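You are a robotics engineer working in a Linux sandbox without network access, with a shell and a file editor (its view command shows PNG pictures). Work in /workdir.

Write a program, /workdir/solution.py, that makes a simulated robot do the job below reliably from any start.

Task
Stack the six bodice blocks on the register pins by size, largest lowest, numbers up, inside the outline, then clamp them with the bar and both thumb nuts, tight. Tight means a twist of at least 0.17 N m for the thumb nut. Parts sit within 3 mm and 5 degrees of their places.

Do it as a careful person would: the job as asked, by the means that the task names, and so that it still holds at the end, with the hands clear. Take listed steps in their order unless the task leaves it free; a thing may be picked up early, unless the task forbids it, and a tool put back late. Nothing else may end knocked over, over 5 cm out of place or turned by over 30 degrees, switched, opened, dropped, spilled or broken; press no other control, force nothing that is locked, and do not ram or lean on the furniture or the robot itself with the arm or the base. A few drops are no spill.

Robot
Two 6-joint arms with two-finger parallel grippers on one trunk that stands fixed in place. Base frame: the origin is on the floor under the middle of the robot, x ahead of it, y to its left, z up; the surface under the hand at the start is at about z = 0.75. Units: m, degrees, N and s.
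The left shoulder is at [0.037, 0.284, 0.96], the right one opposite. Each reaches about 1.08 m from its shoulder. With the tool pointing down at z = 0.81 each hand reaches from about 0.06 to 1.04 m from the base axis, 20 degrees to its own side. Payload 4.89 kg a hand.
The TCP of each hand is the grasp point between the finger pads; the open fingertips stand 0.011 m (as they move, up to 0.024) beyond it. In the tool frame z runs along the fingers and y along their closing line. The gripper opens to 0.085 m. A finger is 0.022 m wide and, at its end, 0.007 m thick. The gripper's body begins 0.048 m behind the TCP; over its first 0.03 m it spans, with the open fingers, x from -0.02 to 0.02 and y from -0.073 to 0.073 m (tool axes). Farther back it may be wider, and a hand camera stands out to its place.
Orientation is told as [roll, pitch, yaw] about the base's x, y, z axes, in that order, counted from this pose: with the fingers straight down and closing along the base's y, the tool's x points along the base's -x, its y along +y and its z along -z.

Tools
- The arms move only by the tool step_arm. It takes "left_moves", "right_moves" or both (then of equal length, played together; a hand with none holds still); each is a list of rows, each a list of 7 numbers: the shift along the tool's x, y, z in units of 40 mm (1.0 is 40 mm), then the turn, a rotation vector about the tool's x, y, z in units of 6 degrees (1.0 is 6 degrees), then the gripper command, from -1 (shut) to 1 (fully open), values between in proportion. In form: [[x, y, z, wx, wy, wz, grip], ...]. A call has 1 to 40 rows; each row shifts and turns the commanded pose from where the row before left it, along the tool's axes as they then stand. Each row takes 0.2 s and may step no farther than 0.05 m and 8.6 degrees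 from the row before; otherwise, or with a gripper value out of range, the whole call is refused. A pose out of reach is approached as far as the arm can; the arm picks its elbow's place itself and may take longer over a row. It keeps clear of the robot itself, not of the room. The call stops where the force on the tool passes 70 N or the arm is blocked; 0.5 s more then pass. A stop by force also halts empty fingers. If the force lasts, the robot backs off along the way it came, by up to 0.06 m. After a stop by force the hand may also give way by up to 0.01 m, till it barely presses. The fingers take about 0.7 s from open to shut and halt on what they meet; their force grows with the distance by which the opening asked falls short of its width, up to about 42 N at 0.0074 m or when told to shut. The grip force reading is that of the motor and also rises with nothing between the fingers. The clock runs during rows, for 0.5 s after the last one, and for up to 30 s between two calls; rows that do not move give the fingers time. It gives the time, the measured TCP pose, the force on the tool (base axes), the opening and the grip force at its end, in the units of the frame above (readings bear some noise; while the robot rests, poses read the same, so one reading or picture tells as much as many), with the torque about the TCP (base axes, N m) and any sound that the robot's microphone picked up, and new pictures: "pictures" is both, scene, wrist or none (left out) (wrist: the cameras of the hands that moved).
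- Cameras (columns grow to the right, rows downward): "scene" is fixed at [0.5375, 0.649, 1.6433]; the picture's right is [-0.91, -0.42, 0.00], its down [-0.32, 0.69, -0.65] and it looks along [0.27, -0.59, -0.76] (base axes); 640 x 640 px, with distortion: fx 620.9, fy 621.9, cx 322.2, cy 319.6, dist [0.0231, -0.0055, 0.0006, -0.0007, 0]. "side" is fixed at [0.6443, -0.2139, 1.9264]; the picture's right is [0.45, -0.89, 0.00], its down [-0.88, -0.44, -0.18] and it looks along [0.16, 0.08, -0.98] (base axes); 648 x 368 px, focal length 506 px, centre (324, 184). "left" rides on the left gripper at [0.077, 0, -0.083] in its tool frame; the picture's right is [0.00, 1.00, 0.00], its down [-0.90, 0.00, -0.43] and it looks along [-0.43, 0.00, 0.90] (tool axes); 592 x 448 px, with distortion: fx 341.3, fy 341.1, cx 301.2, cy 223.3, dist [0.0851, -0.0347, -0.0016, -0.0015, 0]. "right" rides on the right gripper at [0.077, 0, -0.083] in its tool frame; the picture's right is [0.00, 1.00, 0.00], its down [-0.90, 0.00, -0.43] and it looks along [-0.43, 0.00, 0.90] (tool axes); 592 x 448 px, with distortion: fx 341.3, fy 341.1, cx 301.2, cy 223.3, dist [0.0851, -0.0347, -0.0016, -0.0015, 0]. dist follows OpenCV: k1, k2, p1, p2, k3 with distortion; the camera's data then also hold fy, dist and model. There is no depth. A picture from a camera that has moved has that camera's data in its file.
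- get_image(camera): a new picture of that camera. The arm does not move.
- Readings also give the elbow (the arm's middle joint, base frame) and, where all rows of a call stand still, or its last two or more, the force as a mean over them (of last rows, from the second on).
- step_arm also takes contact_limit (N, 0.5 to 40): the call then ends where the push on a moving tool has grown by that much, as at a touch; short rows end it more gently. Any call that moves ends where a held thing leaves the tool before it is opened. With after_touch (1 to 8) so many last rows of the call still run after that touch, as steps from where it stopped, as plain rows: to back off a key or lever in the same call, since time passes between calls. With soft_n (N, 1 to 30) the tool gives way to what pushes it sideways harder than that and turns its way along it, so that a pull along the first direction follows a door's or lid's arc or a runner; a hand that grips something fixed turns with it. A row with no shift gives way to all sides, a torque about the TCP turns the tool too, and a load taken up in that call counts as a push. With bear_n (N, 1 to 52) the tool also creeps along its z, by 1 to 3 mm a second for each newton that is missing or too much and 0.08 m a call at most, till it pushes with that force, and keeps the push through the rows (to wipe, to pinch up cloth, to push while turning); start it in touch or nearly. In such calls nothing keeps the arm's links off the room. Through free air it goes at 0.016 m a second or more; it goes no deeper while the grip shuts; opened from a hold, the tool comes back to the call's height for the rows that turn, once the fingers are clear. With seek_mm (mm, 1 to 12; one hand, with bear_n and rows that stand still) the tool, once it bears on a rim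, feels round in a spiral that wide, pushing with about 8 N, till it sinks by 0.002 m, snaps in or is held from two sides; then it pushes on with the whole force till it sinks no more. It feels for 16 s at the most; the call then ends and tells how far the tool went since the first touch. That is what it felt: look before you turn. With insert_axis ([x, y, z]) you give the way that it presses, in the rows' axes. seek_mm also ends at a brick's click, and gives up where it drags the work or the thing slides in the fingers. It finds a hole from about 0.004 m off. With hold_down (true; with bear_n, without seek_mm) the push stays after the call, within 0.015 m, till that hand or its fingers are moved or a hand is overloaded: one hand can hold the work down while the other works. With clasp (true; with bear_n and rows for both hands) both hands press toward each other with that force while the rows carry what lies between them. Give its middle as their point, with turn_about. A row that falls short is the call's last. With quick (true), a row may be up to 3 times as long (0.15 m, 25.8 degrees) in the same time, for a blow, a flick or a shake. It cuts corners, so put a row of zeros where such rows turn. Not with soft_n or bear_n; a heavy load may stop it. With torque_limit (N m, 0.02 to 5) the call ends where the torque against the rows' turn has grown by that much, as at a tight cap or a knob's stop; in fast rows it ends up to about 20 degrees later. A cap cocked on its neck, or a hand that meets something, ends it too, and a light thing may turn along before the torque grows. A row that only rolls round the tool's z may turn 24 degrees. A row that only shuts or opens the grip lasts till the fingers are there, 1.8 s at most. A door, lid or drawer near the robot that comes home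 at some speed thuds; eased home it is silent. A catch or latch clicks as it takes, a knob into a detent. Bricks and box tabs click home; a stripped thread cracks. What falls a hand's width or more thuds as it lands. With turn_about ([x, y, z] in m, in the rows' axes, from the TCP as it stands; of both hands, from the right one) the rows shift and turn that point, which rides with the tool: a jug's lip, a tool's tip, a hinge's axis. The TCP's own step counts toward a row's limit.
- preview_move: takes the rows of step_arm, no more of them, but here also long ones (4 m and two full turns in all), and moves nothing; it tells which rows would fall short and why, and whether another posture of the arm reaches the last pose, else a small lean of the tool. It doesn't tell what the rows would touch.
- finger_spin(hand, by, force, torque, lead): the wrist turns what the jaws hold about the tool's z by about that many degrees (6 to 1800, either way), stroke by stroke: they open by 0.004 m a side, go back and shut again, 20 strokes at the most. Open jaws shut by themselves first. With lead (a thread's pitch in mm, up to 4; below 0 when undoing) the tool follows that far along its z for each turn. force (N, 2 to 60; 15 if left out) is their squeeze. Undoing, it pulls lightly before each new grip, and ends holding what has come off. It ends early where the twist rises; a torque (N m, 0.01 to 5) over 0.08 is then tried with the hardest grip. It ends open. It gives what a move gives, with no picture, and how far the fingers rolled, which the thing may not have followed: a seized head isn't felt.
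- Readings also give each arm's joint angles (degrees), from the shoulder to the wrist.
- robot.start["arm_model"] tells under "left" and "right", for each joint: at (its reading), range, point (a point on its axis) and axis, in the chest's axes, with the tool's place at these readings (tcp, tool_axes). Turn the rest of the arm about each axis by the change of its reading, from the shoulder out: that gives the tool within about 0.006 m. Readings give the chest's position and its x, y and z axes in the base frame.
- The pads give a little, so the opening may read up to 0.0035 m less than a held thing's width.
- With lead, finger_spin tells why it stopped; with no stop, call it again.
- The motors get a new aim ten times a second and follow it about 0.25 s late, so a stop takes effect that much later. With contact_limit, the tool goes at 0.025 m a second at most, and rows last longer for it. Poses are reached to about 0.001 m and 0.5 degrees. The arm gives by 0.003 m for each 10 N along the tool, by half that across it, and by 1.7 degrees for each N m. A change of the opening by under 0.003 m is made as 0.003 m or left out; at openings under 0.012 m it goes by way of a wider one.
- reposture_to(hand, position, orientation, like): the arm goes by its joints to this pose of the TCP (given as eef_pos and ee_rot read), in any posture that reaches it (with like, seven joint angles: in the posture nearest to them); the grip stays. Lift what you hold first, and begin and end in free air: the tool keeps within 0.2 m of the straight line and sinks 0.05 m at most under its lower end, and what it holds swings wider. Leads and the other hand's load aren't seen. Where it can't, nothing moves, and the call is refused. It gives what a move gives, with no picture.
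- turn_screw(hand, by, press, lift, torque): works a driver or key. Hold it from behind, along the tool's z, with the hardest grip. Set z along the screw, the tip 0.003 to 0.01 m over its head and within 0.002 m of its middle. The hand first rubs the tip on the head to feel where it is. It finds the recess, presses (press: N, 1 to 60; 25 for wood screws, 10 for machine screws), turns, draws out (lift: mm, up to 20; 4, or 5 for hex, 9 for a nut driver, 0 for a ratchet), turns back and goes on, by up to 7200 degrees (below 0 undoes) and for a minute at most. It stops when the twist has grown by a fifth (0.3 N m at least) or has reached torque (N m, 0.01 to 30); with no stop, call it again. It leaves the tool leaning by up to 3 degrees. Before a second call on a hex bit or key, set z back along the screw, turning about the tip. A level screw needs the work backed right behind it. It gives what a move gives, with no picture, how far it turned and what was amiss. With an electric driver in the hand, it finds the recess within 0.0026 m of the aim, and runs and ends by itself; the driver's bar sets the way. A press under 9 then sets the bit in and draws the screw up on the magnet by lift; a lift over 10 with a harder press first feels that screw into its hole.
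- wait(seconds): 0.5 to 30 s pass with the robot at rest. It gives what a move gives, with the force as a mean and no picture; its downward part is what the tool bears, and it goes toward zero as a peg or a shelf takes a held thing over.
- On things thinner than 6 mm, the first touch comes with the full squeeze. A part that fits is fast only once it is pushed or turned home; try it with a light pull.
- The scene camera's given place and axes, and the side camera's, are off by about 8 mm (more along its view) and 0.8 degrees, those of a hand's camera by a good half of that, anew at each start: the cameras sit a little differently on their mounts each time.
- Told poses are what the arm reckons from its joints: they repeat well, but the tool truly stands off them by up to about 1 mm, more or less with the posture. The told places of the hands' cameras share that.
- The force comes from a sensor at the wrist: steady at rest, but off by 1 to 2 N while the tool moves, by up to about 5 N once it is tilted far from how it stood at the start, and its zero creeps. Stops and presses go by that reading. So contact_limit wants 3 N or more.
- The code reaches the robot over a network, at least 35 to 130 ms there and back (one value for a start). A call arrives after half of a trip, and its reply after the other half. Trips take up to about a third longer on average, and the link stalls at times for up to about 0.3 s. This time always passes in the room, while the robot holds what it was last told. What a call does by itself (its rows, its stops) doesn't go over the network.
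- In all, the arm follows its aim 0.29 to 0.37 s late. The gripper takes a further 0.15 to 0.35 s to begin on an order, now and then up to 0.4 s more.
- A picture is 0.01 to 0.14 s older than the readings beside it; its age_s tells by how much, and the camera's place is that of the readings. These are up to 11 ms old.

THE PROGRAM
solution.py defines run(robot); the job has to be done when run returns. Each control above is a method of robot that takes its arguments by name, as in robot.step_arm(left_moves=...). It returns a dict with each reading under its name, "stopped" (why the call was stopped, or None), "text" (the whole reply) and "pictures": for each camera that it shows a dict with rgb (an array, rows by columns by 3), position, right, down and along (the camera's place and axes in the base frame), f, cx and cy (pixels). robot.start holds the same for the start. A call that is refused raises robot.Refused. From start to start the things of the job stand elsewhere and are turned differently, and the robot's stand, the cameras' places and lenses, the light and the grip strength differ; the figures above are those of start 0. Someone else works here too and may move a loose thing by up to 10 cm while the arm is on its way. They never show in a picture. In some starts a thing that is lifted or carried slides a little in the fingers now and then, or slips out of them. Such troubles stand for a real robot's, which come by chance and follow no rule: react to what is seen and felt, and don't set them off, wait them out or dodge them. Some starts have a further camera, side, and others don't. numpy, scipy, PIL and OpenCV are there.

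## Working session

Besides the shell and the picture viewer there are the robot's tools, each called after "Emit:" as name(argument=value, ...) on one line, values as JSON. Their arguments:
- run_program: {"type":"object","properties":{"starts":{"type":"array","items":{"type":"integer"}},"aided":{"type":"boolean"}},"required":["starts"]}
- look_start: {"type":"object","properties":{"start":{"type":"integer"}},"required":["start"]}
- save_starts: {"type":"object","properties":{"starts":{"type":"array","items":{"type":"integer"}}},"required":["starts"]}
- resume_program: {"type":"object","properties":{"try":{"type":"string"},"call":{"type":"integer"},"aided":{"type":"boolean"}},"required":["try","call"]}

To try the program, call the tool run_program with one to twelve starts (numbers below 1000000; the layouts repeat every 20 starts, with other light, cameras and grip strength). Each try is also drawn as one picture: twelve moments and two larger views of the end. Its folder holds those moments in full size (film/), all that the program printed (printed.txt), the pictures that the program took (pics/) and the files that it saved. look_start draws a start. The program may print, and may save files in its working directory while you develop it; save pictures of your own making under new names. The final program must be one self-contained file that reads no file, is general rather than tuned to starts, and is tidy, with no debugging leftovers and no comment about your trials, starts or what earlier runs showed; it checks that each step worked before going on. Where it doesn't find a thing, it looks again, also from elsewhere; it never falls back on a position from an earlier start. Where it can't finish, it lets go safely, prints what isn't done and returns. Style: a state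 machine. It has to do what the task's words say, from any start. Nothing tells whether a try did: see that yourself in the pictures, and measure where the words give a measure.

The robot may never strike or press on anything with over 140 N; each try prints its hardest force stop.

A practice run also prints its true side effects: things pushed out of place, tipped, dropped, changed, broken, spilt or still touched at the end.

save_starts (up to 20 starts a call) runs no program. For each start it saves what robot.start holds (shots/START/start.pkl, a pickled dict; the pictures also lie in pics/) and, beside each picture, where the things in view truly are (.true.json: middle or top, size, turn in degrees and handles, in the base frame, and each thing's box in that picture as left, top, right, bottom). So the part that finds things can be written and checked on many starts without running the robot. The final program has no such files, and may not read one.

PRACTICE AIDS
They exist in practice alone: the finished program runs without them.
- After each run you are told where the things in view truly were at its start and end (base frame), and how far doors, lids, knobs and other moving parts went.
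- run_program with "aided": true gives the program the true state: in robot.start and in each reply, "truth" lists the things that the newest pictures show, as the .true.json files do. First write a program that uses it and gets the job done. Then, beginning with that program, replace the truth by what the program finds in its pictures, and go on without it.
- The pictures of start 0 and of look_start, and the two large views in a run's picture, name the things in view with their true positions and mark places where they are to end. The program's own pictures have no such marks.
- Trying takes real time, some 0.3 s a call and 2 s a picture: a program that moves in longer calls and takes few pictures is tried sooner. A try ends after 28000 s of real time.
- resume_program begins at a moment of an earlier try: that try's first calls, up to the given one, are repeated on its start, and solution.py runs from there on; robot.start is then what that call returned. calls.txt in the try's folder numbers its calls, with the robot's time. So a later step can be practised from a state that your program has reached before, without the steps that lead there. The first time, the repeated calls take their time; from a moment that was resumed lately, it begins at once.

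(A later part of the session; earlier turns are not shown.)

```bash
cd /workdir && cat dev/p4_scene.py
```

```text
# ---------------------------------------------------------------------------------------------
# Knowing
# ---------------------------------------------------------------------------------------------

class Scene:
    """Where the parts and boards are, where the flat parts lay at first, and which are in their places."""

    def __init__(self):
        self.where, self.homes, self.boards, self.placed = {}, {}, [], []

    def seat(self, part):
        """Where a part belongs in the end."""
        if part in LAYERS:
            return self.where[PLATE] @ pose(seat_height(part) * UP)
        return self.where[PLATE] @ pose(PINS[part.pin] + (seat_height(BAR) + part.thickness) * UP)

    def berth(self, part):
        """Where the hand lets go of a part: a layer in its seat, a nut on the start of its thread."""
        if part in LAYERS:
            return self.seat(part)
        return self.where[PLATE] @ pose(PINS[part.pin] + (PIN_HEIGHT - part.entry + part.thickness) * UP)

    def above_pins(self, part, T, by=6 * MM):
        return raised(T, self.where[PLATE][2, 3] + PIN_HEIGHT + part.thickness + by)

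    def height_on_pins(self, part, T):
        """How far above its seat a part at T is. None if it is not on its pins at all."""
        seat = self.seat(part)
        holes, pins = (apply(P, PINS if part in LAYERS else [[0, 0, 0]]) for P in (T, seat))
        turns = (pins, pins[::-1]) if part is BAR else (pins,)
        astray = min(np.linalg.norm((holes - pins)[:, :2], axis=1).max() for pins in turns)
        sunk = holes[:, 2].max() < self.above_pins(part, seat, -2 * MM)[2, 3]
        return holes[:, 2].max() - seat[2, 3] if astray < 3 * MM and sunk and tilt_of(T) < 15 else None

    def things(self, *but):
        return [(part, T) for part, T in self.where.items() if part not in but]

    def fixtures(self):
        battens = [(batten, shifted(home, -part.thickness * UP))
                   for part, home in self.homes.items() for batten in part.battens]
        return battens + [(BOARD, T) for T in self.boards]

    def loose(self, parts):
        return [part for part in parts if part not in self.placed]

    def move_plate(self, T):
        """Notes the plate's pose; what is on it goes along."""
        shift = T @ inv(self.where.get(PLATE, T))
        self.where[PLATE] = T
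        for part in self.placed:
            self.where[part] = shift @ self.where[part]

    def note_parts(self, views):
        """Notes the plate and all loose parts that these views of the table show."""
        for T in search([PLATE], views).values():
            self.move_plate(T)
        found = search(self.loose(LAYERS), views, [(part, self.where[part]) for part in self.placed])
        self.where.update(found)
        for part, T in found.items():
            self.homes.setdefault(part, pose([*T[:2, 3], part.usual_z], (0, 0, yaw_of(T))))
        others = self.things(PLATE, *self.loose(NUTS))
        spots = np.array([spot for view in views for spot, _ in brass_spots(view, others)])
        for nut in self.loose(NUTS):
            if len(spots):
                near = np.linalg.norm(spots[:, None] - spots, axis=2) < 0.018
                crowd = near[np.argmax(near.sum(axis=1))]
                self.where[nut] = pose(np.median(spots[crowd], axis=0) - nut.middle)
                spots = spots[~crowd]

    def note_boards(self, views):
        """Notes the boards, on each of which the blocks lie in a row of three."""
        starts = [home @ pose((x * MM, -21 * MM, BOARD_Z - part.usual_z))
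                  for part, home in self.homes.items() if part in BLOCKS for x in (-85, 8, 101)]
        fits = [fit(BOARD, T, views, (15, 0.05, 0.01), 16, polish=False) for T in starts]
        for found in sorted(fits, key=lambda f: -f.support):
            if found.support > 0.3 and all(gap(found.pose, T) > 0.25 for T in self.boards):
                self.boards.append(found.pose)

    def note_plate(self, views, taken=()):
        """Notes the plate's pose, even if it has been moved. taken are the parts that may be on its pins."""
        on_pins = [*self.placed, *taken]
        model = Plate(bool(on_pins), [nut.pin for nut in NUTS if nut not in on_pins])
        last = levelled(self.where[PLATE])
        found = fit(model, last, views, (5, 2, 0.02))
        if not found.sure:
            guess = search([PLATE], views, near=last[:3, 3]).get(PLATE, last)
            found = fit(model, levelled(guess), views, (5, 2, 0.02))
        if found.sure:
            self.move_plate(found.pose)
        return found.sure

    def recognise(self, part, last, views):
        """The likeliest pose of a loose part near the pose last, however it lies, and whether the views prove it."""
        if part in NUTS:
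            found = self.find_nut(last, views)
            return (found.pose, found.support > 0.45) if found else (None, False)
        found = self.find_layer(part, last, views)
        return (found.pose, found.likeness > 0.63) if found and found.likeness > 0.4 else (None, False)

    def find_nut(self, last, views):
        others = self.things(PLATE, *self.loose(NUTS))
        spots = [spot for view in views for spot, _ in brass_spots(view, others)]
        if not spots:
            return None
        return fit_nut(min(spots, key=lambda spot: np.linalg.norm(spot - centre(NUT, last))), views, others)

    def find_layer(self, part, last, views):
        others = Relief(last[:3, 3], self.things(part))

        def possible(found):
            buried = others.headroom(apply(found.pose, part.rim[0] + part.middle * UP)) < -1 * MM
            return buried.mean() < 0.3 and sum(not colour_fits(part, found.pose, view) for view in views) < 2

        def ranked(fits):
            return sorted(filter(possible, fits), key=lambda f: -f.likeness)

        def apart(A, B):
            return np.linalg.norm(centre(part, A) - centre(part, B)) > 0.015 or distance(A, B)[1] > 60

        fits = ranked([fit(part, last, views, (5, 5, 5))])
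        if fits and fits[0].likeness > 0.75:
            return fits[0]
        for view, side, hidden in itertools.product(views, part.sides, ([], self.things(part, PLATE))):
            for T in guesses(part, side, view, 2 if hidden else 3, hidden, last[:3, 3]):
                sight = (view.eye - T[:3, 3]) / (view.eye[2] - T[2, 3])
                for rise, tip in ((-12, 0), (0, 0), (12, 0), (28, 0), (-4, -25), (-4, 25), (14, -25), (14, 25)):
                    start = tipped(part, shifted(T, rise * MM * sight), 0, tip)
                    fits.append(fit(part, start, views, (8, 8, 10), polish=False))
        leads, best = [], []
        for found in ranked(fits):
            if len(leads) < 4 and all(apart(found.pose, T) for T in leads):
                leads.append(found.pose)
                best = ranked(best + [climb(found, views)])
                if best and best[0].likeness > 0.8:
                    break
        return best[0] if best else None


# ---------------------------------------------------------------------------------------------
# Planning
# ---------------------------------------------------------------------------------------------

# rest is where to set the part down for a better grip, or None if it can go straight to the pins.
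Plan = namedtuple("Plan", "arm grip rest")
MEETING_Z = TABLE_Z + 0.27


class Relief:
    """How high things stand over the table, on a grid of millimetres."""
    SIZE = 1400

    def __init__(self, middle, things, patches=(), margin=0):
        """things are (part, pose) pairs and patches polygons. All are widened by the margin, in millimetres."""
        self.low = middle[:2] - self.SIZE / 2 * MM
        self.height = np.full((self.SIZE, self.SIZE), TABLE_Z)
        for patch in patches:
            self.add(patch)
        for part, T in things:
            for face in faces(part, T):
                self.add(face)
            for pin in PINS if part is PLATE else ():
                self.add(apply(T, circle(pin + PIN_HEIGHT * UP, 2.5 * PIN_RADIUS, 8)[0]))
        self.height = cv2.dilate(self.height, cv2.getStructuringElement(cv2.MORPH_ELLIPSE, (2 * margin + 1,) * 2))

    def cells(self, points):
        return np.clip(np.rint((points[..., :2] - self.low) / MM), 0, self.SIZE - 1).astype(np.int32)

    def add(self, polygon):
        cells = self.cells(polygon)
        x, y, width, depth = cv2.boundingRect(cells)
        patch = self.height[y:y + depth, x:x + width]
        np.maximum(patch, cv2.fillPoly(np.zeros_like(patch), [cells - (x, y)], polygon[:, 2].max()), out=patch)

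    def headroom(self, points):
        cells = self.cells(points)
        return points[..., 2] - self.height[cells[..., 1], cells[..., 0]]

    def clearance(self, points):
        return self.headroom(points).min()


@functools.lru_cache(maxsize=None)
def grip_table(part):
    """A part's grips, with their costs, tool poses and the corners of their open fingertips as arrays."""
    grips = list(part.grips())
    grips += [grip._replace(cost=grip.cost + 15, play=LEAST_PLAY) for grip in grips]
    tips = {opening: np.vstack(fingertips(opening)) for opening in {grip.opening for grip in grips}}
    return (grips, np.array([grip.cost for grip in grips]), np.array([grip.tool for grip in grips]),
            np.array([apply(grip.tool, tips[grip.opening]) for grip in grips]))


class Planner:
    """Chooses how to take one part and how to bring it to the pins."""

    def __init__(self, scene, part, arms, bumps, margin):
        """arms lists the working arm first. bumps are patches where the fingers have met something unknown.
        On their way to the part the fingers keep margin millimetres clear of everything."""
        self.scene, self.part, self.arms = scene, part, arms
        middle, things = scene.where[PLATE][:3, 3], scene.things(part) + scene.fixtures()
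        self.relief, self.padded = Relief(middle, things), Relief(middle, things, bumps, margin)
        self.rests = np.reshape(self.layer_rests() if part in LAYERS else self.nut_rests(), (-1, 4, 4))

    def layer_rests(self):
        """Poses in which the part can be set down on free battens, or else on top of a smaller block."""
        part, scene = self.part, self.scene
        homes = [(layer, scene.homes[layer]) for layer in [part] + scene.placed if layer in scene.homes]
        homes += [(block, shifted(T, part.thickness * UP)) for block, T in scene.things(part, *scene.placed)
                  if block in BLOCKS and tilt_of(T) < 3]
        return [home @ pose(layer.middle * [1, 1, 0], (0, 0, turn)) @ pose(-part.middle * [1, 1, 0])
                for layer, home in homes for turn in (0, 18, -18, 180, 162, 198)]

    def nut_rests(self):
        """Poses in which the part can be set down on the board between the battens, upright or on its side."""
        part, scene = self.part, self.scene
        middles = [centre(block, scene.homes[block]) for block in BLOCKS if block in scene.homes]
        spots = [(a + b) / 2 for a, b in itertools.combinations(middles, 2) if 0.08 < np.linalg.norm(a - b) < 0.11]
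        spots = [s for s in spots if all(np.linalg.norm(s - T[:3, 3]) > 0.07 for _, T in scene.things(part))]
        spots.sort(key=lambda spot: np.linalg.norm(spot - scene.where[part][:3, 3]))
        turns = range(0, 360, 15)
        upright = [pose([*spot[:2], BOARD_Z + part.thickness], (0, 0, turn)) for spot in spots for turn in turns]
        lying = [pose([*spot[:2], BOARD_Z + part.width / 2], (0, 90, turn)) @ pose(-part.middle, (0, 0, spin))
                 for spot in spots for turn in turns for spin in turns]
        return upright + lying

    def docking(self, arm, grip):
        """The easiest way onto the pins with this grip: (cost, the part's turn in its berth)."""
        part, berth, options = self.part, self.scene.berth(self.part), []
        if lean_of(grip.tool) < arm.MAX_LEAN:
            for angle in range(0, 360, 15) if part in NUTS else (0, 180) if part is BAR else (0,):
                turn = pose(rpy=(0, 0, angle))
                hover = self.scene.above_pins(part, berth @ turn)
                options.append((arm.strain(berth @ turn @ grip.tool, hover @ grip.tool), angle, turn))
        for cost, _, turn in sorted(options):
            hand = apply(berth @ turn @ grip.tool, grip.room)
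            if cost < np.inf and (part in LAYERS or self.relief.clearance(hand) > 2 * MM):
                return cost, turn
        return np.inf, None

    def landings(self, arm, grip, fall=3 * MM):
        """The rests at which this arm can put the part down with this grip, the handiest first. A fingertip
        may touch down before the part does, which then falls that far."""
        tools, hand = self.rests @ grip.tool, grip.room
        leans = lean_of(tools)
        awkward = leans + 100 * abs(tools[:, 2, 1])
        for i in sorted(np.flatnonzero(leans < arm.MAX_LEAN), key=lambda i: awkward[i] // 10):
            if arm.can_work_at(tools[i]) and self.relief.clearance(apply(tools[i], hand)) > -fall:
                yield self.rests[i]

    def takes(self, T, max_cost=np.inf):
        """Unobstructed grips on the part at T, the best first, with their costs."""
        grips, costs, tools, tips = grip_table(self.part)
        leans, camera_low = lean_of(T @ tools), np.maximum(0, -(T @ tools)[:, 2, 0])
        usable = (leans < Arm.MAX_LEAN) & (costs < max_cost) & (self.padded.headroom(apply(T, tips)).min(axis=1) > 0)
        costs = costs + leans ** 2 / 60 + 10 * camera_low
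        for i in sorted(np.flatnonzero(usable), key=lambda i: costs[i]):
            if self.padded.clearance(apply(T @ tools[i], grips[i].room)) > 0.6 * MM:
                yield costs[i], grips[i]

    def holds(self, T):
        """Each arm with each grip by which it can take the part at T, the best first."""
        return ((arm, grip) for _, grip in self.takes(T) for arm in self.arms if arm.can_work_at(T @ grip.tool))

    def direct(self, T, max_cost=np.inf):
        """The best plan that brings the part from T straight to the pins, or None."""
        least, best = np.inf, None
        for cost, grip in self.takes(T, max_cost):
            if cost >= least:
                break
            tool = T @ grip.tool
            for change, arm in enumerate(self.arms if lean_of(grip.tool) < Arm.MAX_LEAN else ()):
                total = cost + 2 * change + arm.strain(tool, backed(tool, 0.035))
                total += self.docking(arm, grip)[0] if total < least else 0
                if total < least:
                    least, best = total, Plan(arm, grip, None)
        return best

    def by_rest(self, T):
        """A plan that sets the part down where a plain grip takes it on to the pins, or None."""
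        tried = set()
        for arm, grip in itertools.islice(self.holds(T), 300):
            for rest in self.landings(arm, grip):
                place = tuple(rest[:3, 2 if self.part in NUTS else 0:].round(3).flat)
                if place not in tried and self.direct(rest, 50 if self.part in NUTS else 25):
                    return Plan(arm, grip, rest)
                tried.add(place)
        return None

    def by_hand_over(self, T):
        """A plan that takes a block which lies upside down so that it can be passed to the other hand, or None."""
        holds = itertools.islice(self.holds(T), 100)
        return next((Plan(arm, grip, None) for arm, grip in holds if self.meeting(arm, grip)), None)

    def plan(self, T):
        if self.part not in BLOCKS:
            return self.direct(T) or self.by_rest(T)
        if tilt_of(T) > 90:
            return self.by_hand_over(T)
        return self.direct(T, AWKWARD) or self.by_rest(T) or self.direct(T)

    def meeting(self, giver, grip):
        """Where, over the boards, the other arm can take a block out of this grip: (the block's pose, that
        arm's plan), or None."""
        def along(grip):
            return apply(grip.tool, fingertip(grip.width) * UP)[1]

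        taker = next(arm for arm in self.arms if arm is not giver)
        others = [other for other in grip_table(self.part)[0]
                  if other.cost < 50 and other.play == PLAY and lean_of(other.tool) < 90
                  and abs(along(other) - along(grip)) > 29 * MM]
        plans = (Plan(taker, other, rest) for other in sorted(others, key=lambda other: other.cost)
                 for rest in self.landings(taker, other))
        plan = next(plans, None)
        row = np.median([home[0, 3] for home in self.scene.homes.values()])
        for x, y in itertools.product(row - np.arange(0, 0.13, 0.03), (0, 0.1, -0.1, 0.2, -0.2) if plan else ()):
            poses = [pose((x, y, MEETING_Z), (-90 * taker.sign, 0, turn)) @ pose(rpy=(0, 0, spin))
                     for turn in range(-50, 51, 10) for spin in range(0, 360, 45)]
            strains = [giver.strain(T @ grip.tool, backed(T @ grip.tool, 0.06))
                       + taker.strain(T @ plan.grip.tool, backed(T @ plan.grip.tool, 0.08)) for T in poses]
            if min(strains) < np.inf:
                return poses[np.argmin(strains)], plan
        return None

    def strokes(self, T, shift):
        """The strokes of shut fingers that push the part at T by this shift: (the tool's start, its end)."""
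        middle, way = centre(self.part, T), unit(shift)
        body = Relief(middle, [(self.part, T)])
        for turn in np.degrees(np.arctan2(way[1], way[0])) + np.arange(0, 360, 90):
            tool = backed(tool_pose([*middle[:2], TABLE_Z], (0, 0, turn)), fingertip(0))
            hand = apply(tool, hand_points(0)) + 0.1 * MM * UP
            touch = -way * next(back for back in np.arange(0, 0.1, MM) if body.clearance(hand - back * way) > 0)
            start, end = touch - 6 * MM * way, touch + shift
            lift = UP * (1.5 * MM - min(self.padded.clearance(hand + s) for s in np.linspace(start, end, 12)))
            if body.clearance(hand + lift + touch + 8 * MM * way) < -2.5 * MM:
                yield shifted(tool, start + lift), shifted(tool, end + lift)

    def way_out(self, T, blocked):
        """How to push a part that is hemmed in into the open, though not the ways that have proved blocked
        and not toward the table's edge: (arm, the tool's start, its end, the part's shift), or None."""
        middle = centre(self.part, T)
        rim = apply(T, trace(self.part.outline, self.part.middle[2], 1.5 * MM)[0])
        around = np.vstack([rim + margin * MM * unit((rim - middle) * [1, 1, 0]) for margin in (6, 12, 18)])
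        nearest = min([middle[0]] + [board[0, 3] - 0.06 for board in self.scene.boards])

        def crowding(shift):
            in_way = [np.sum(self.relief.headroom(rim + share * shift) < 0) for share in np.linspace(0.2, 1, 5)]
            hemmed_in = np.sum(self.relief.headroom(around + shift) < 0) + 100 * (not any(self.holds(shifted(T, shift))))
            return 10 * max(in_way) + hemmed_in + np.linalg.norm(shift) / MM

        shifts = [shift for length in (0.025, 0.045) for shift in circle(0, length, 36)[0]
                  if middle[0] + shift[0] >= nearest and all(unit(shift) @ unit(way) < 0.9 for way in blocked)]
        for shift in sorted(shifts, key=crowding):
            options = [(arm.strain(*stroke), arm, *stroke) for stroke in self.strokes(T, shift) for arm in self.arms]
            strain, *push = min(options, key=lambda option: option[0], default=[np.inf])
            if strain < np.inf:
                return *push, shift
        return None
```

```bash
cd /workdir && cat dev/p5_job.py
```

```text
# ---------------------------------------------------------------------------------------------
# The job
# ---------------------------------------------------------------------------------------------

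class State(Enum):
    SURVEY = auto()
    CHOOSE = auto()
    FIND = auto()
    PUSH = auto()
    PICK = auto()
    ALIGN = auto()
    INSERT = auto()
    HAND_OVER = auto()
    SET_DOWN = auto()
    CHECK = auto()
    PRESS = auto()
    TIGHTEN = auto()
    RECOVER = auto()
    FINISH = auto()
    END = auto()


MAX_TRIES = 20                  # of one state for one part
MAX_ALIGNS = 4                  # with one hold on a part
SEATED = 2.5 * MM
SNUG_TORQUE, PROOF_TORQUE, FIRM_TORQUE = 0.12, 0.19, 0.29


class Job:
    """The state machine. Each state is the method of the same name and gives the next state."""

    def __init__(self, robot):
        self.robot = robot
        self.arms = [Arm(robot, side) for side in ("left", "right")]
        self.scene = Scene()
        self.tries, self.proofs = Counter(), Counter()
        self.part = self.planner = self.plan = None
        self.held = self.turn = None    # the part's pose in the tool's frame, and its turn in its berth
        self.taken_at = None            # the tool's pose when it took the part
        self.aligns = 0
        self.bumps = []                 # where the fingers stood when they failed to take the part
        self.fumbles = 0                # how often in a row they have failed
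        self.pushes = []                # from which poses parts have been pushed, and which way

    def run(self):
        state = State.SURVEY
        while state is not State.END:
            self.tries[self.part, state] += 1
            if self.tries[self.part, state] > MAX_TRIES:
                state = State.FINISH
            try:
                state = getattr(self, state.name.lower())()
            except (Setback, self.robot.Refused) as trouble:
                print(f"{state.name.lower()}: {trouble}")
                state = State.END if state is State.FINISH else State.RECOVER
        undone = [f"the {part.name} is not in place" for part in self.scene.loose(LAYERS + NUTS)]
        undone += [f"the {nut.name} is not tight" for nut in NUTS if not self.proofs[nut]]
        print("Not done: " + "; ".join(undone) if undone else "Done: the stack is clamped and both nuts are tight.")

    # Helpers ---------------------------------------------------------------------------------

    @property
    def arm(self):
        return self.arms[0]

    def take_turn(self, arm):
        """Makes this arm the working one, with the other out of its way."""
        if arm is not self.arm:
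            self.arm.park()
            self.arms.reverse()
        arm.rise()
        return arm

    def nearest_arm(self, place):
        def ease(arm):
            reaches = arm.joints(tool_pose(place, (0, 0, 0))).elbow > 25
            return reaches + 0.08 * (arm is self.arm) - np.linalg.norm(place[:2] - arm.root[:2])

        return max(self.arms, key=ease)

    def sweep(self, arm):
        """Pictures of this arm's half of the table."""
        self.take_turn(arm).set_jaw(FULL_OPENING)
        spots = [(0.62, 0.5), (0.62, 0.32), (0.62, 0.14), (0.84, 0.14), (0.84, 0.32), (0.84, 0.5)]
        if arm.sign < 0:
            spots = [(x, 0.18 - y) for x, y in spots]
        return [arm.look(arm.vantage(np.array([x, y, BOARD_Z]), pitch=12, away=0.32)) for x, y in spots]

    def close_views(self, place, angles, away, turn=0):
        """Pictures of a place from two sides, and with the tool at these further angles."""
        arm = self.take_turn(self.nearest_arm(place))
        arm.set_jaw(FULL_OPENING)
        return [arm.look(arm.vantage(place, *angle, away)) for angle in [(-22, 5, turn), (22, 5, turn), *angles]]

    def look_for(self, part):
        """Looks for a loose part at its last place, and again from other sides at what may be the part."""
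        T = self.scene.where.get(part)
        for turn in (0, 60 * (-1) ** self.tries[part, State.FIND]):
            if T is not None:
                angles = [(0, -5, 110), (0, -5, -110)] if part in NUTS else [(0, -18, turn)]
                T, proven = self.scene.recognise(part, T, self.close_views(centre(part, T), angles, 0.24, turn))
                if proven:
                    self.scene.where[part] = T
                    return True
        return False

    def holding(self):
        return self.held is not None and self.arm.holds(self.plan.grip.width)

    def present_grip(self):
        return self.plan.grip._replace(tool=inv(self.held))

    def check_hold(self):
        if not self.holding():
            raise Setback(f"the {self.part.name} is not in the fingers")

    def see_held(self, view):
        """Notes how the part lies in the fingers, in which it may have slid."""
        self.check_hold()
        slides = [pose((x * MM, 0, z * MM)) @ nudged(self.held, np.radians([0, 0, 0, 0, turn, 0]))
                  for x in (-10, -5, 0, 5, 10) for z in (-3, 3) for turn in (-20, -10, 0, 10, 20)]
        slides += [pose((0, y * MM, 0)) @ nudged(self.held, np.radians([0, 0, 0, turn, 0, 0]))
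                   for y in (-3, 0, 3) for turn in (-20, -10, 0, 10, 20)]
        view.cover([])
        found = best_fit(self.part, [view.tool @ held for held in [self.held] + slides], [view], (3, 3, 8))
        # One picture tells depth poorly, so the last estimate stands unless the picture speaks against it.
        unmoved = fit(self.part, view.tool @ self.held, [view], (0.4, 0.4, 0.5), 3)
        if unmoved.score > found.score - 0.2:
            found = unmoved
        if found.support > 0.45:
            self.held = inv(view.tool) @ found.pose
        return found.support > 0.45

    def see_plate(self, views):
        """Notes the plate's pose from pictures taken with the part in the fingers."""
        for view in views:
            view.cover([(self.part, view.tool @ self.held)])
        return self.scene.note_plate(views)

    def see_on_pins(self):
        """Looks at the part on the pins. Gives its height above its seat, or None if it is not there."""
        part, scene = self.part, self.scene
        views = self.close_views(scene.berth(part)[:3, 3], [(0, -5, 110), (0, -5, -110)] * (part in NUTS), 0.19)
        if not scene.note_plate(views, [part]):
            scene.note_parts([view for arm in list(self.arms) for view in self.sweep(arm)])
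            raise Setback("the register plate is not to be seen")
        seat = scene.seat(part)
        rises = np.arange(0, scene.above_pins(part, seat, 0)[2, 3] - seat[2, 3], 3 * MM)
        found = best_fit(part, [shifted(seat, rise * UP) for rise in rises], views, (2, 3, 4), 5)
        if found.score < 0.45:
            return None
        scene.where[part] = found.pose
        return scene.height_on_pins(part, found.pose)

    def grasp(self, arm, grip, slack):
        """Takes a last look at the part and shuts the fingers on it. Gives its pose in the tool's frame."""
        part, where = self.part, self.scene.where
        arm.set_jaw(grip.opening)
        tool = where[part] @ grip.tool
        views = [arm.look(arm.within_reach(backed(tool, 0.08)))]
        arm.go(backed(tool, 0.03), step=0.01, rest=2, contact_limit=8, pictures="wrist")
        found = fit(part, where[part], views + [arm.view()], slack, 5 if slack[0] < 5 else 16)
        if not (found.sure or found.likeness > 0.58):
            raise Setback(f"the {part.name} is not where it was")
        where[part] = found.pose
        tool = found.pose @ grip.tool
        arm.sync()
        arm.go(backed(tool, 0.018), step=0.01)
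        touched = arm.move(tool, step=3 * MM, contact_limit=5)
        self.bumps += [apply(arm.tool, tip) for tip in fingertips(arm.opening)]
        self.fumbles += 1
        if touched:
            if distance(arm.tool, tool)[0] > 3.5 * MM:
                raise Setback(f"the fingers met something beside the {part.name}")
            arm.go(backed(arm.tool, 1 * MM))
        arm.set_jaw(0)
        if not arm.holds(grip.width):
            raise Setback(f"the fingers missed the {part.name}")
        self.bumps, self.fumbles = [], 0
        return inv(arm.tool) @ found.pose

    def next_with_hold(self):
        return State.HAND_OVER if self.part in BLOCKS and lean_of(self.plan.grip.tool) > 90 else State.ALIGN

    def let_go(self):
        self.scene.where[self.part] = self.arm.tool @ self.held
        self.held = None
        self.arm.withdraw(self.plan.grip.opening, 0.015)
        self.arm.rise()

    # The states ------------------------------------------------------------------------------

    def survey(self):
        """Calibrates both hand cameras and finds the parts."""
        angles = [(0, 22, 60), (0, 0, 120), (0, -15, 55), (20, 0, 0), (0, 22, -60), (0, 0, -120), (-20, -5, -20)]
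        seen = []
        for arm in self.arms[::-1]:
            level = self.sweep(arm)
            middle = np.array([0.74, 0.09 + 0.2 * arm.sign, BOARD_Z])
            turned = [arm.look(arm.vantage(middle, *angle, away=0.25)) for angle in angles]
            mount = calibrate(level + turned, arm.mount)
            if mount is None:
                raise Setback(f"the {arm.side} camera could not be calibrated")
            arm.mount = mount
            for view in level:
                view.set_mount(mount)
            seen += level
        self.scene.note_parts(seen)
        self.scene.note_boards(seen)
        if PLATE not in self.scene.where:
            raise Setback("the register plate is not to be seen")
        return State.CHOOSE

    def choose(self):
        """Takes up the next thing to be done."""
        for self.part in LAYERS + NUTS:
            if self.part not in self.scene.placed:
                return State.FIND
            if self.part in NUTS and not self.proofs[self.part]:
                return State.TIGHTEN
        # Drawing down the second nut may have eased the first.
        self.part = NUTS[0]
        return State.TIGHTEN if self.proofs[self.part] < 2 else State.FINISH

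    def find(self):
        """Looks at the part from close by, and over the whole table if it is gone, and plans the grip."""
        part, scene = self.part, self.scene
        if not self.look_for(part):
            scene.note_parts([view for arm in list(self.arms) for view in self.sweep(arm)])
            return State.FIND
        T = scene.where[part]
        if scene.height_on_pins(part, T) is not None and self.tries[part, State.CHECK] < 3:
            return State.CHECK
        self.planner = Planner(scene, part, self.arms, self.bumps, 2 + min(self.fumbles, 2))
        self.plan = self.planner.plan(T)
        return State.PICK if self.plan else State.PUSH

    def push(self):
        """Pushes a part that the fingers cannot get round into the open, with shut fingers at its edge."""
        part, where = self.part, self.scene.where
        blocked = [shift for T, shift in self.pushes if gap(T, where[part]) < 6 * MM]
        self.bumps, way_out = [], self.planner.way_out(where[part], blocked)
        if not way_out:
            self.pushes = []
            raise Setback(f"there is no way to take the {part.name}")
        arm, start, end, shift = way_out
        self.pushes.append((where[part], shift))
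        self.take_turn(arm).set_jaw(0)
        arm.travel(shifted(start, 0.035 * UP), rest=1)
        arm.sync()
        if arm.move(start, step=3 * MM, contact_limit=4):
            arm.go(shifted(arm.aim, 2 * MM * UP))
        if not arm.move(raised(end, arm.aim[2, 3]), step=3 * MM, contact_limit=5):
            where[part] = shifted(where[part], shift)
        arm.move(shifted(arm.aim, -3 * MM * unit(shift)), step=3 * MM, contact_limit=5)
        arm.rise()
        return State.FIND

    def pick(self):
        """Takes the part and lifts it."""
        part, (arm, grip, rest) = self.part, self.plan
        self.take_turn(arm)
        self.held = self.grasp(arm, grip, (2, 1.5, 1))
        self.taken_at, self.aligns = arm.tool, 0
        if not arm.pull_up(20 * MM):
            self.check_hold()
            self.let_go()
            raise Setback(f"the {part.name} is caught on something")
        arm.rise()
        self.check_hold()
        return self.next_with_hold() if rest is None else State.SET_DOWN

    def hand_over(self):
        """Passes a block that lay upside down to the other hand, which takes it from its numbered side."""
        giver, taker = self.arms
        self.see_held(giver.look(giver.aim))
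        meeting = self.planner.meeting(giver, self.present_grip())
        if not meeting:
            return State.SET_DOWN
        T, plan = meeting
        self.see_held(giver.look(T @ inv(self.held)))
        self.scene.where[self.part] = giver.tool @ self.held
        taker.stand_by(T[:3, 3])
        try:
            self.held = self.grasp(taker, plan.grip, (5, 5, 5))
            self.plan, self.taken_at = plan, plan.rest @ plan.grip.tool
            self.arms.reverse()
        finally:
            idle = self.arms[1]
            idle.withdraw(min(idle.opening + PLAY, FULL_OPENING), 0.06)
            idle.stand_by(T[:3, 3])
            idle.park()
        return State.SET_DOWN

    def align(self):
        """Measures the plate and the part in the fingers, and brings the part just over the pins."""
        part, arm, scene = self.part, self.arm, self.scene
        self.aligns += 1
        self.turn = self.planner.docking(arm, self.present_grip())[1]
        if self.turn is None or self.aligns > MAX_ALIGNS:
            return State.SET_DOWN
        berth = scene.berth(part) @ self.turn
        over = raised(berth @ inv(self.held), arm.SAFE_Z)
        over = tool_pose(over[:3, 3], (0, 0, arm.coordinates(over)[5]))
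        views = [arm.look(arm.within_reach(over @ pose((-0.02, side, 0)))) for side in (-0.07, 0.07)]
        if not self.see_held(views[-1]):
            return State.SET_DOWN
        if not self.see_plate(views):
            scene.note_parts(views + [arm.look(arm.vantage(berth[:3, 3], roll, away=0.36)) for roll in (-15, 15)])
            return State.ALIGN
        last_held = self.held
        hover = scene.above_pins(part, scene.berth(part) @ self.turn) @ inv(self.held)
        if gap(scene.berth(part), berth) > 0.02 or arm.strain(hover) == np.inf:
            return State.ALIGN
        view = arm.look(hover)
        seen = self.see_held(view) and self.see_plate(views + [view])
        metres, degrees = distance(self.held, last_held)
        return State.INSERT if seen and metres < 5 * MM and degrees < 6 else State.ALIGN

    def insert(self):
        """Lowers the part onto the pins, feeling for whether they enter it, and lets go."""
        part, arm, scene = self.part, self.arm, self.scene
        berth = scene.berth(part) @ self.turn

        def tool_at(above):
            return shifted(scene.above_pins(part, berth, 0), above * MM * UP) @ inv(self.held)

        arm.sync()
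        arm.go(tool_at(4), step=5 * MM, rest=1)
        miss = (arm.tool @ self.held - berth)[:3, 3] * [1, 1, 0]
        if np.linalg.norm(miss) > 0.5 * MM:
            arm.aim = shifted(arm.aim, 0.7 * miss)
            arm.go(tool_at(3), step=5 * MM, rest=1)
        arm.move(tool_at(-5), step=1 * MM, contact_limit=4)
        self.check_hold()

        def entered():
            return arm.tool[2, 3] < tool_at(-3)[2, 3]

        if not (entered() or arm.seek(10 if part in NUTS else 6) or entered()) and arm.pull_up(12 * MM):
            arm.sync()
            self.aligns += 1
            return State.ALIGN
        self.check_hold()
        if part in LAYERS:
            home = berth @ inv(self.held)
            tips = apply(home, hand_points(self.plan.grip.width))[:, 2].min()
            height = home[2, 3] + max(0, berth[2, 3] - part.thickness - tips)
            self.slide_to(shifted(arm.aim, UP * min(0, height - arm.aim[2, 3])))
        self.let_go()
        return State.CHECK

    def slide_to(self, home):
        """Lowers a layer along the pins, easing it sideways where it catches on the shoulder of a thread."""
        for aside in np.array([(0, 0, 0), (0, 0.6, 0), (0, -0.6, 0), (0.6, 0, 0), (-0.6, 0, 0)]) * MM:
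            self.arm.move(shifted(home, aside), step=3 * MM, contact_limit=16)
            if self.arm.tool[2, 3] - home[2, 3] < 3 * MM:
                return
            self.arm.move(raised(shifted(home, -aside), self.arm.tool[2, 3] + 1 * MM))

    def set_down(self):
        """Puts the part in the fingers down on a free spot, to be taken anew."""
        arm, grip, rest = self.arm, self.present_grip(), self.plan.rest
        if rest is None or not arm.can_work_at(rest @ grip.tool):
            rests = (rest for fall in (3, 12) for rest in self.planner.landings(arm, grip, fall * MM))
            rest = next(rests, None)
        tool = self.taken_at if rest is None else rest @ grip.tool
        arm.travel(arm.within_reach(shifted(tool, 0.025 * UP)))
        arm.move(shifted(tool, -0.012 * UP), step=2 * MM, contact_limit=4)
        self.let_go()
        return State.FIND

    def check(self):
        """Sees whether the part sits where the hand should have left it."""
        height = self.see_on_pins()
        if height is None:
            return State.FIND
        if self.part in LAYERS and height > SEATED:
            return State.PRESS if self.tries[self.part, State.PRESS] < 4 else State.FIND
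        self.scene.placed.append(self.part)
        return State.CHOOSE

    def press(self):
        """Pushes a layer that hangs on the pins down, with shut fingers between the pins."""
        arm, seat = self.arm, self.scene.seat(self.part)
        tools = [backed(seat @ tool_pose((0, 0, 0), (0, pitch, turn)), fingertip(0))
                 for pitch in (0, -10, 10) for turn in (90, -90)]
        tool = next((T for T in tools if arm.strain(T, shifted(T, 0.05 * UP)) < np.inf), None)
        if tool is None:
            return State.FIND
        arm.set_jaw(0)
        arm.travel(raised(tool, self.scene.where[PLATE][2, 3] + PIN_HEIGHT + fingertip(0) + 0.012))
        arm.move(tool, step=3 * MM, contact_limit=12)
        arm.rise()
        return State.CHECK

    def tighten(self):
        """Spins the nut down, draws it firm, and proves that it takes the torque and sits on the bar."""
        nut, scene = self.part, self.scene
        top = scene.where[nut][:3, 3]
        arm = self.take_turn(self.nearest_arm(top))
        arm.set_jaw(nut.width + PLAY)
        tool = backed(tool_pose(top - 9 * MM * UP, (0, 0, arm.heading_to(top))), fingertip(nut.width))
        arm.travel(backed(tool, 0.022), rest=1)
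        arm.sync()
        proven = False
        if not arm.move(tool, step=3 * MM, contact_limit=5):
            if any(arm.spin(1000, SNUG_TORQUE, nut.pitch) for _ in range(4)):
                # A weak grip slips before the firm torque, but each stroke still draws the nut on.
                proven = arm.spin(900, FIRM_TORQUE, nut.pitch / 100) or arm.spin(600, PROOF_TORQUE, nut.pitch / 100)
        arm.rise()
        height = self.see_on_pins()
        if height is None:
            scene.placed.remove(nut)
        elif proven and height < 1.5 * MM:
            self.proofs[nut] += 1
        return State.CHOOSE

    def recover(self):
        """Gets the hand free after a setback and takes up the work again."""
        arm, part = self.arm, self.part
        if self.holding():
            arm.rise()
            return self.next_with_hold()
        if self.held is not None:
            self.scene.where[part] = levelled(arm.tool @ self.held)
            self.scene.where[part][2, 3] = part.usual_z
            self.held = None
        if arm.jaw == 0:
            arm.set_jaw(min(arm.opening + 10 * MM, FULL_OPENING))
        arm.rise()
        return State.CHOOSE if PLATE in self.scene.where else State.SURVEY

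    def finish(self):
        """Lets go of anything held and clears the hands."""
        if self.holding():
            self.set_down()
        self.arm.park()
        return State.END


def run(robot):
    Job(robot).run()
```

```bash
cd /workdir && cat dev/debug.py dev/stress.py dev/show.py dev/multi.py dev/brief.py dev/resume.py
```

```text
# ---- development hooks (not part of the final program) ----
import pickle, time, traceback
np.set_printoptions(suppress=True, linewidth=200)
_log = open("log.txt", "w")
def L(*a): print(*a, file=_log, flush=True)
def ps(T): return f"{(T[:3,3]*1000).round(1)} yaw {yaw_of(T):.1f} tilt {tilt_of(T):.1f}"
def tool_rpy(T): return Rotation.from_matrix((T @ TOOL_DOWN)[:3, :3]).as_euler('xyz', degrees=True)
import warnings; warnings.filterwarnings('ignore', 'Gimbal')
def d6(A, B): return (difference(A, B) * np.r_[[1000]*3, [57.3]*3]).round(1)
SHOTS = []; CALLS = [0]; JOB = [None]; STATE = ['']; DEPTH = [0]
_note = Arm.note
def note(self, reply):
    _note(self, reply); CALLS[0] += reply is not self.robot.start
Arm.note = note
_move = Arm.move
def move(self, goal, step=0.04, rest=0, **o):
    r = _move(self, goal, step, rest, **o)
    if r or step < 0.006 or distance(self.tool, goal)[0] > 0.004:
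        R = self.reply; s = self.side
        L(f"    #{CALLS[0]} {s[0]} t{R['clock']:.0f} to {(goal[:3,3]*1000).round(1)} el {self.joints(goal)[1]:.0f} err {d6(self.tool, goal)} F {R[s+'_contact_force']} w {self.opening} g {R[s+'_grip_force']} {o.get('contact_limit','')} {(r or '')[11:75]}")
    return r
Arm.move = move
_seek = Arm.seek
def seek(self, force):
    a = self.tool; r = _seek(self, force); L(f"    #{CALLS[0]} SEEK {r} t{self.reply['clock']:.0f} went {d6(self.tool, a)} {(self.reply['stopped'] or 'None')[28:110]}"); return r
Arm.seek = seek
_look = Arm.view
def look(self):
    v = _look(self); v.n = len(SHOTS)
    pic = dict(self.reply["pictures"][self.side]); pic['rgb'] = cv2.imencode('.jpg', v.rgb, [cv2.IMWRITE_JPEG_QUALITY, 97, cv2.IMWRITE_JPEG_SAMPLING_FACTOR, cv2.IMWRITE_JPEG_SAMPLING_FACTOR_444])[1]
    j = JOB[0]
    SHOTS.append(dict(pic=pic, tool=v.tool, w=v.opening, mount=self.mount, side=self.side, tag=STATE[0], where={p.name: T for p, T in j.scene.where.items()}, held=j.held, part=j.part and j.part.name, placed=[p.name for p in j.scene.placed], truth=self.reply.get('truth'), boards=list(j.scene.boards)))
    return v
Arm.view = look
def _wrapfit(name):
    f = globals()[name]
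    def g(*a, **k):
        DEPTH[0] += 1
        try: r = f(*a, **k)
        finally: DEPTH[0] -= 1
        if not DEPTH[0]:
            views = [x for x in a if isinstance(x, list) and x and isinstance(x[0], View)]
            ns = [v.n for v in views[0]] if views else ''
            if isinstance(r, Fit):
                T0 = a[1][0] if name == 'best_fit' else a[1] if name == 'fit' else r.pose
                if r.part is not BOARD and (STATE[0] != 'find' or name != 'fit'): L(f"    {name} {r.part.name} {ns} sup {r.support:.2f} h {r.holes:.2f} w {r.worst:.2f} vis {r.in_sight:.2f} {ps(r.pose)} d {d6(r.pose, T0)}")
            elif isinstance(r, dict): L(f"    search {ns}", *[f"\n       {p.name} {ps(T)}" for p, T in r.items()])
            else: L(f"    {name} {ns} none")
        return r
    globals()[name] = g
for _n in ('fit', 'best_fit', 'fit_nut', 'search'): _wrapfit(_n)
_cal = calibrate
def calibrate(views, mount):
    m = _cal(views, mount); L("    calibrated", m is not None and d6(m, mount)); return m
def _wrapstate(name):
    f = getattr(Job, name)
    def g(self):
        STATE[0] = name; t = time.process_time()
        L(f"{name.upper()} {self.part and self.part.name} #{CALLS[0]} t{self.arm.reply['clock']:.0f}")
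        try: r = f(self)
        except Exception as e: L("  !!", repr(e)); raise
        if name == 'find' and r is State.PICK:
            p = self.plan; tool = self.scene.where[self.part] @ p.grip.tool
            L(f"    plan {p.arm.side} rpy {tool_rpy(tool).round()} grip {tool_rpy(p.grip.tool).round()} {(p.grip.tool[:3,3]*1000).round(1)} w {p.grip.width*1000:.0f}+{p.grip.play*1000:.0f} c {p.grip.cost:.0f} joints {np.round(p.arm.joints(tool))} rest {p.rest is not None and ps(p.rest)} cpu {time.process_time()-t:.1f}")
        if time.process_time() - t > 8: L(f"    cpu {time.process_time()-t:.1f}")
        return r
    setattr(Job, name, g)
for _n in ('survey', 'find', 'push', 'pick', 'align', 'insert', 'hand_over', 'set_down', 'check', 'press', 'tighten', 'recover', 'finish'): _wrapstate(_n)
def run(robot):
    spin = robot.finger_spin
    def finger_spin(**k):
        r = spin(**k); h = k['hand']; L("    spin", k['by'], k['torque'], 't', r['clock'], r[h+'_eef_pos'], r[h+'_ee_rot'], r.get('fingers rolled'), r.get('strokes'), r['stopped'], r.get('sound', '')); return r
    robot.finger_spin = finger_spin
    JOB[0] = Job(robot)
    try: JOB[0].run()
    except Exception: L(traceback.format_exc()); print(traceback.format_exc()[-600:])
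    finally: pickle.dump(SHOTS, open('shots.pkl', 'wb'))

# ---- practice only: drops each part once on purpose, and leaves out the tightening ----
_rng = [None]; _plan = {}; _legs = Counter()
_go = Arm.go
def go(self, goal, step=0.04, rest=0, **o):
    j = JOB[0]
    if _rng[0] is None: _rng[0] = np.random.default_rng(int(abs(self.robot.start['pictures']['left']['f']) * 1000) + SEED)
    r = _rng[0]
    if j.held is not None and STATE[0] == 'align' and self is j.arm and gap(self.aim, goal) > 0.03:
        leg = _plan.setdefault(j.part, r.choice([1, 2], p=[0.7, 0.3])); _legs[j.part] += 1
        if _legs[j.part] == leg:
            rows = self.rows(goal, step); k = int(r.integers(0, len(rows))); width = j.plan.grip.width
            grip = 2 * min(FULL_OPENING, width + r.uniform(2, 12) * MM) / FULL_OPENING - 1
            spin = np.r_[0, 0, 0, np.radians(r.uniform(-4, 4, 3))]
            rows = [(c, -1) for c in rows[:k]] + [(c + spin * (i > 0), grip) for i, c in enumerate((rows + [np.zeros(6)] * 3)[k:k + 3])]
            rows = [[*(c[:3] / 0.04).tolist(), *(np.degrees(c[3:]) / 6 * min(1, 8.4 / max(1e-9, np.degrees(np.linalg.norm(c[3:]))))).tolist(), float(g)] for c, g in rows]
            self.note(self.robot.step_arm(**{f"{self.side}_moves": rows})); self.sync()
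            self.send([np.zeros(6)] * 4)
            L(f"  DROP {j.part.name} #{CALLS[0]} leg {leg} row {k} at {(self.tool[:3,3]*1000).round()} w {self.opening}")
            raise Setback("dropped on purpose")
    return _go(self, goal, step, rest, **o)
Arm.go = go
def tighten(self):
    self.proofs[self.part] = 2; return State.CHOOSE
Job.tighten = tighten
# usage: show.py run_dir "[idx]" [scale] [overlay]
import sys
exec(open('dev/lib.py').read())
PARTS={p.name:p for p in [PLATE]+LAYERS+NUTS}
def loadrun(d):
    S=pickle.load(open(d+'/shots.pkl','rb'))
    return S
def mk(s):
    pic=dict(s['pic']); pic['rgb']=cv2.imdecode(pic['rgb'],1)
    v=View(pic,s['tool'],s['w'],s['mount']); v.s=s; return v
if __name__=='__main__' and len(sys.argv)>2:
    S=loadrun(sys.argv[1]); ims=[]
    for i in eval(sys.argv[2]):
        v=mk(S[i]); s=S[i]; fits=[]
        if len(sys.argv)>4:
            nx=S[min(i+int(sys.argv[4]),len(S)-1)]
            if s['held'] is not None: fits.append((PARTS[s['part']],v.tool@(nx['held'] if nx['held'] is not None else s['held'])))
            elif s['part'] in nx['where']: fits.append((PARTS[s['part']],nx['where'][s['part']]))
        im=draw(v,fits,2,False); cv2.putText(im,f"{i} {s['tag']} {s['part']}",(10,40),0,1.3,(255,0,255),3); ims.append(im)
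    sc=float(sys.argv[3]) if len(sys.argv)>3 else 0.8
    mont(ims,min(len(ims),max(1,int(1800/(592*sc)))),scale=sc/2)
class FArm(Arm):
    def __init__(self,side):
        self.side=side; self.sign=1 if side=='left' else -1
        st=pickle.load(open('shots/0/start.pkl','rb')); self.root=np.add(st["chest position"], st["arm_model"][side]["point"][0])
def scene_at(S,i):
    sc=Scene(); sc.where={PARTS[n]:T for n,T in S[i]['where'].items()}; sc.placed=[PARTS[n] for n in S[i]['placed']]
    first=next(s for s in S if s['tag']=='find')
    sc.homes={PARTS[n]:pose([*T[:2,3],PARTS[n].usual_z],(0,0,yaw_of(T))) for n,T in first['where'].items() if PARTS[n] in LAYERS}
    sc.boards=S[i].get('boards')
    if not sc.boards:
        sc.boards=[]; mounts={}; V=[]
        for s in S:
            if s['tag']!='survey': mounts.setdefault(s['side'],s['mount'])
        for k in list(range(6))+list(range(13,19)):
            v=mk(S[k]); v.set_mount(mounts.get(S[k]['side'],S[k]['mount'])); V.append(v)
        sc.note_boards(V)
    return sc
def replan(run,idx,T=None):
    S=loadrun(run); sc=scene_at(S,idx[0]); part=PARTS[S[idx[0]]['part']]; V=[mk(S[i]) for i in idx]
    t=time.time(); T1,ok=sc.recognise(part,sc.where[part],V); sc.where[part]=sc.where[part] if T1 is None else T1; f=fit(part,sc.where[part],V,(1,1,1),3); print(run[5:],idx[0],part.name,ok,ps(sc.where[part]),'score %.2f %.1fs'%(f.score,time.time()-t))
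    if T is not None: sc.where[part]=T
    T=sc.where[part]; t=time.time()
    P=Planner(sc,part,[FArm('left'),FArm('right')],[],2); p=P.plan(T) if ok else None
    if p: print('     plan %.1fs'%(time.time()-t), p.arm.side,'cost %.0f'%p.grip.cost,'grip',tool_rpy(p.grip.tool).round(),(p.grip.tool[:3,3]*1000).round(1),'tool',tool_rpy(T@p.grip.tool).round(),*([ps(p.rest),tool_rpy(p.rest@p.grip.tool).round()] if p.rest is not None else []))
    elif ok:
        w=P.way_out(T,[]); print('     drag %.1fs'%(time.time()-t), w and (w[0].side,(w[1][:3,3]*1000).round(),tool_rpy(w[1]).round(),(w[3]*1000).round()))
    return sc,P,p,V
def finds(run,only_after_drop=True):
    """first picture indices of the close views of each FIND"""
    import re; out=[]; armed=not only_after_drop; state=''
    for l in open(run+'/log.txt'):
        if 'DROP' in l or ('left the tool' in l and '!!' in l): armed=True
        m=re.match(r'([A-Z_]+) ',l)
        if m: state=m[1]; new=True
        if state=='CHECK' and only_after_drop: armed=False
        m=re.match(r'    (best_fit|fit|fit_nut) [a-z0-9 ]*(\[[0-9, ]*\])',l)
        if m and state=='FIND' and new and armed: out.append(eval(m[2])); new=False
    return out
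# usage: multi.py "run:idx[:x,y,z]" ... [half] : crops round the current part or a given place
import sys; B=sys.argv[1:]; sys.argv=sys.argv[:1]; exec(open('dev/crop.py').read())
half=int(B.pop()) if B[-1].isdigit() else 100; ims=[]; cache={}
for b in B:
    run,idx,*p=b.split(':'); d=glob.glob(f'runs/{run}')[0] if '*' in run or '_' in run else None
    S=cache.setdefault(d,None) or loadrun(d); cache[d]=S
    for i in eval('['+idx+']'):
        s=S[i]; v=mk(s); part=PARTS[s['part']]
        if p: P=np.array(eval(p[0]))*MM
        else:
            nx=S[min(i+4,len(S)-1)]; P=centre(part,v.tool@s['held'] if s['held'] is not None else s['where'][s['part']])
        im=cv2.resize(crop(v,P,half,2),(420,420),interpolation=cv2.INTER_CUBIC); cv2.putText(im,f"{d[-3:]} {i} {s['tag']}",(5,25),0,0.8,(255,0,255),2); ims.append(im)
mont(ims,4,scale=1)
# usage: brief.py prefix : one line for each drop and what followed
import sys,glob,re
for d in sorted(glob.glob(f'runs/{sys.argv[1]}*')):
    Ls=open(d+'/log.txt').read().split('\n'); out=[]; cur=None; part=None; last=''
    print('==',d[5:],open(d+'/printed.txt').read().strip().split('\n')[-1][:60])
    for n,l in enumerate(Ls,1):
        m=re.match(r'([A-Z_]+) (.*) #(\d+) t(\d+)',l)
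        if m:
            if m[2]!=part and cur is not None: print('  ',' '.join(cur)); cur=None
            part=m[2]
            if cur is not None and m[1]!='RECOVER': cur.append(m[1][:2] if m[1] not in('PRESS','PUSH') else m[1])
        if l.startswith('  DROP') or 'left the tool' in l and '!!' in l:
            if cur is None: cur=[f'{n}:{part}']
            cur.append('<drop>' if 'DROP' in l else '<SLIP>')
        elif '!!' in l and 'on purpose' not in l:
            if cur is None: cur=[f'{n}:{part}']
            cur.append('!'+l[14:60].replace('the ','')+'!')
        m=re.match(r'    (best_fit|fit|fit_nut) .* sup (\S+) .*? (\[[^\]]*\]) yaw \S+ tilt (\S+)',l)
        if m: last=f"({float(m[4]):.0f}deg z{float(m[3].strip('[]').split()[2]):.0f})"
        if cur is not None and l.startswith('    plan'): cur.append(last+('rest' if 'rest [' in l else ''))
        if cur is not None and l.startswith('    search') : cur.append('sweep')
        if 'Traceback' in l: print('   TRACEBACK',n)
    if cur: print('  ',' '.join(cur))
# usage: resume.py RUN shot_index [stop_after_part_name] : solution.py that goes on from that picture's knowledge
import sys,os; A=sys.argv[:]; sys.argv=sys.argv[:1]; exec(open('dev/show.py').read())
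S=loadrun(A[1]); i=int(A[2]); sc=scene_at(S,i)
os.system('./build.sh')
mounts={s['side']:s['mount'].tolist() for s in S[:i+1]}
first=next(s for s in S if s['tag']=='find'); 
for s in S[i:]: mounts.setdefault(s['side'],s['mount'].tolist())
last={}
for s in S:
    if s['tag']!='survey': last.setdefault(s['side'],s['mount'].tolist())
for side in ('left','right'):
    if side not in last:
        V=[mk(s) for s in S if s['tag']=='survey' and s['side']==side][:13]
        last[side]=calibrate(V,V[0].s['mount']).tolist()
code=f'''
_PARTS = {{p.name: p for p in [PLATE] + LAYERS + NUTS}}
_MOUNTS = {last!r}
def _init(self, robot, side):
    self.robot, self.side = robot, side
    self.sign = 1 if side == "left" else -1
    self.root = np.array({{'left': {FArm('left').root.tolist()}, 'right': {FArm('right').root.tolist()}}}[side])
    self.note(robot.start); self.aim, self.jaw = self.tool, self.opening; self.mount = np.array(_MOUNTS[side])
Arm.__init__ = _init
def _survey(self):
    sc = self.scene
    sc.where = {{_PARTS[n]: np.array(T) for n, T in { {p.name:T.tolist() for p,T in sc.where.items()} !r}.items()}}
    sc.homes = {{_PARTS[n]: np.array(T) for n, T in { {p.name:T.tolist() for p,T in sc.homes.items()} !r}.items()}}
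    sc.boards = [np.array(T) for T in {[T.tolist() for T in sc.boards]!r}]
    sc.placed = [_PARTS[n] for n in {[p.name for p in sc.placed]!r}]
    for nut in NUTS: self.proofs[nut] = int(nut in sc.placed)
    self.arms.sort(key=lambda a: gap(a.tool, pose(a.root + [0.42, 0.08 * a.sign, 0.1])), reverse=True)
    return State.CHOOSE
Job.survey = _survey
_choose = Job.choose
def choose(self):
    if _PARTS.get({(A[3] if len(A)>3 else '')!r}) in self.scene.placed: return State.END
    return _choose(self)
Job.choose = choose
'''
open('solution.py','a').write(code)
```

```bash
cd /workdir && python3 dev/multi.py 036_start304:122,123,124:801,77,781 036_start311:155,156,157,158,159:704,229,806 130 && cat dev/lib.py | head -60
```

```text
import glob,time
for f in sorted(glob.glob('dev/p[0-9]_*.py')): exec(open(f).read())
exec(open('dev/data.py').read())
def mkviews(shots,side,tags=None,mount=None):
    S=[s for s in shots if s['side']==side]
    if mount is None:
        ms=[told_mount(s['pic'],tool_pose(s['pos'],s['rot'])) for s in S]; mount=nudged(ms[0],np.mean([difference(m,ms[0]) for m in ms],0))
    V=[]
    for s in S:
        if tags and s['tag'] not in tags: continue
        v=View(s['pic'],tool_pose(s['pos'],s['rot']),s['w'],mount); v.s=s; V.append(v)
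    return V,mount
def draw(view,fits,scale=2,mask=True):
    im=cv2.resize(view.rgb,None,fx=scale,fy=scale,interpolation=cv2.INTER_CUBIC)
    if mask: cv2.drawContours(im,cv2.findContours(cv2.resize(view.clear,None,fx=scale,fy=scale),cv2.RETR_LIST,cv2.CHAIN_APPROX_NONE)[0],-1,(0,255,255),1)
    for part,T in fits:
        for p in view.project(apply(T,part.edges(apply(inv(T),view.eye))[0])):
            cv2.circle(im,tuple(np.rint((p+.5)*scale-.5).astype(int).tolist()),1,(255,0,255),-1)
    return im
def ps(T): return f"{(T[:3,3]*1000).round(1)} yaw {yaw_of(T):.1f} tilt {tilt_of(T):.1f}"
def tool_rpy(T): return Rotation.from_matrix((T @ TOOL_DOWN)[:3, :3]).as_euler('xyz', degrees=True)
import warnings; warnings.filterwarnings('ignore', 'Gimbal')
def d6(A, B): return (difference(A, B) * np.r_[[1000]*3, [57.3]*3]).round(1)
```

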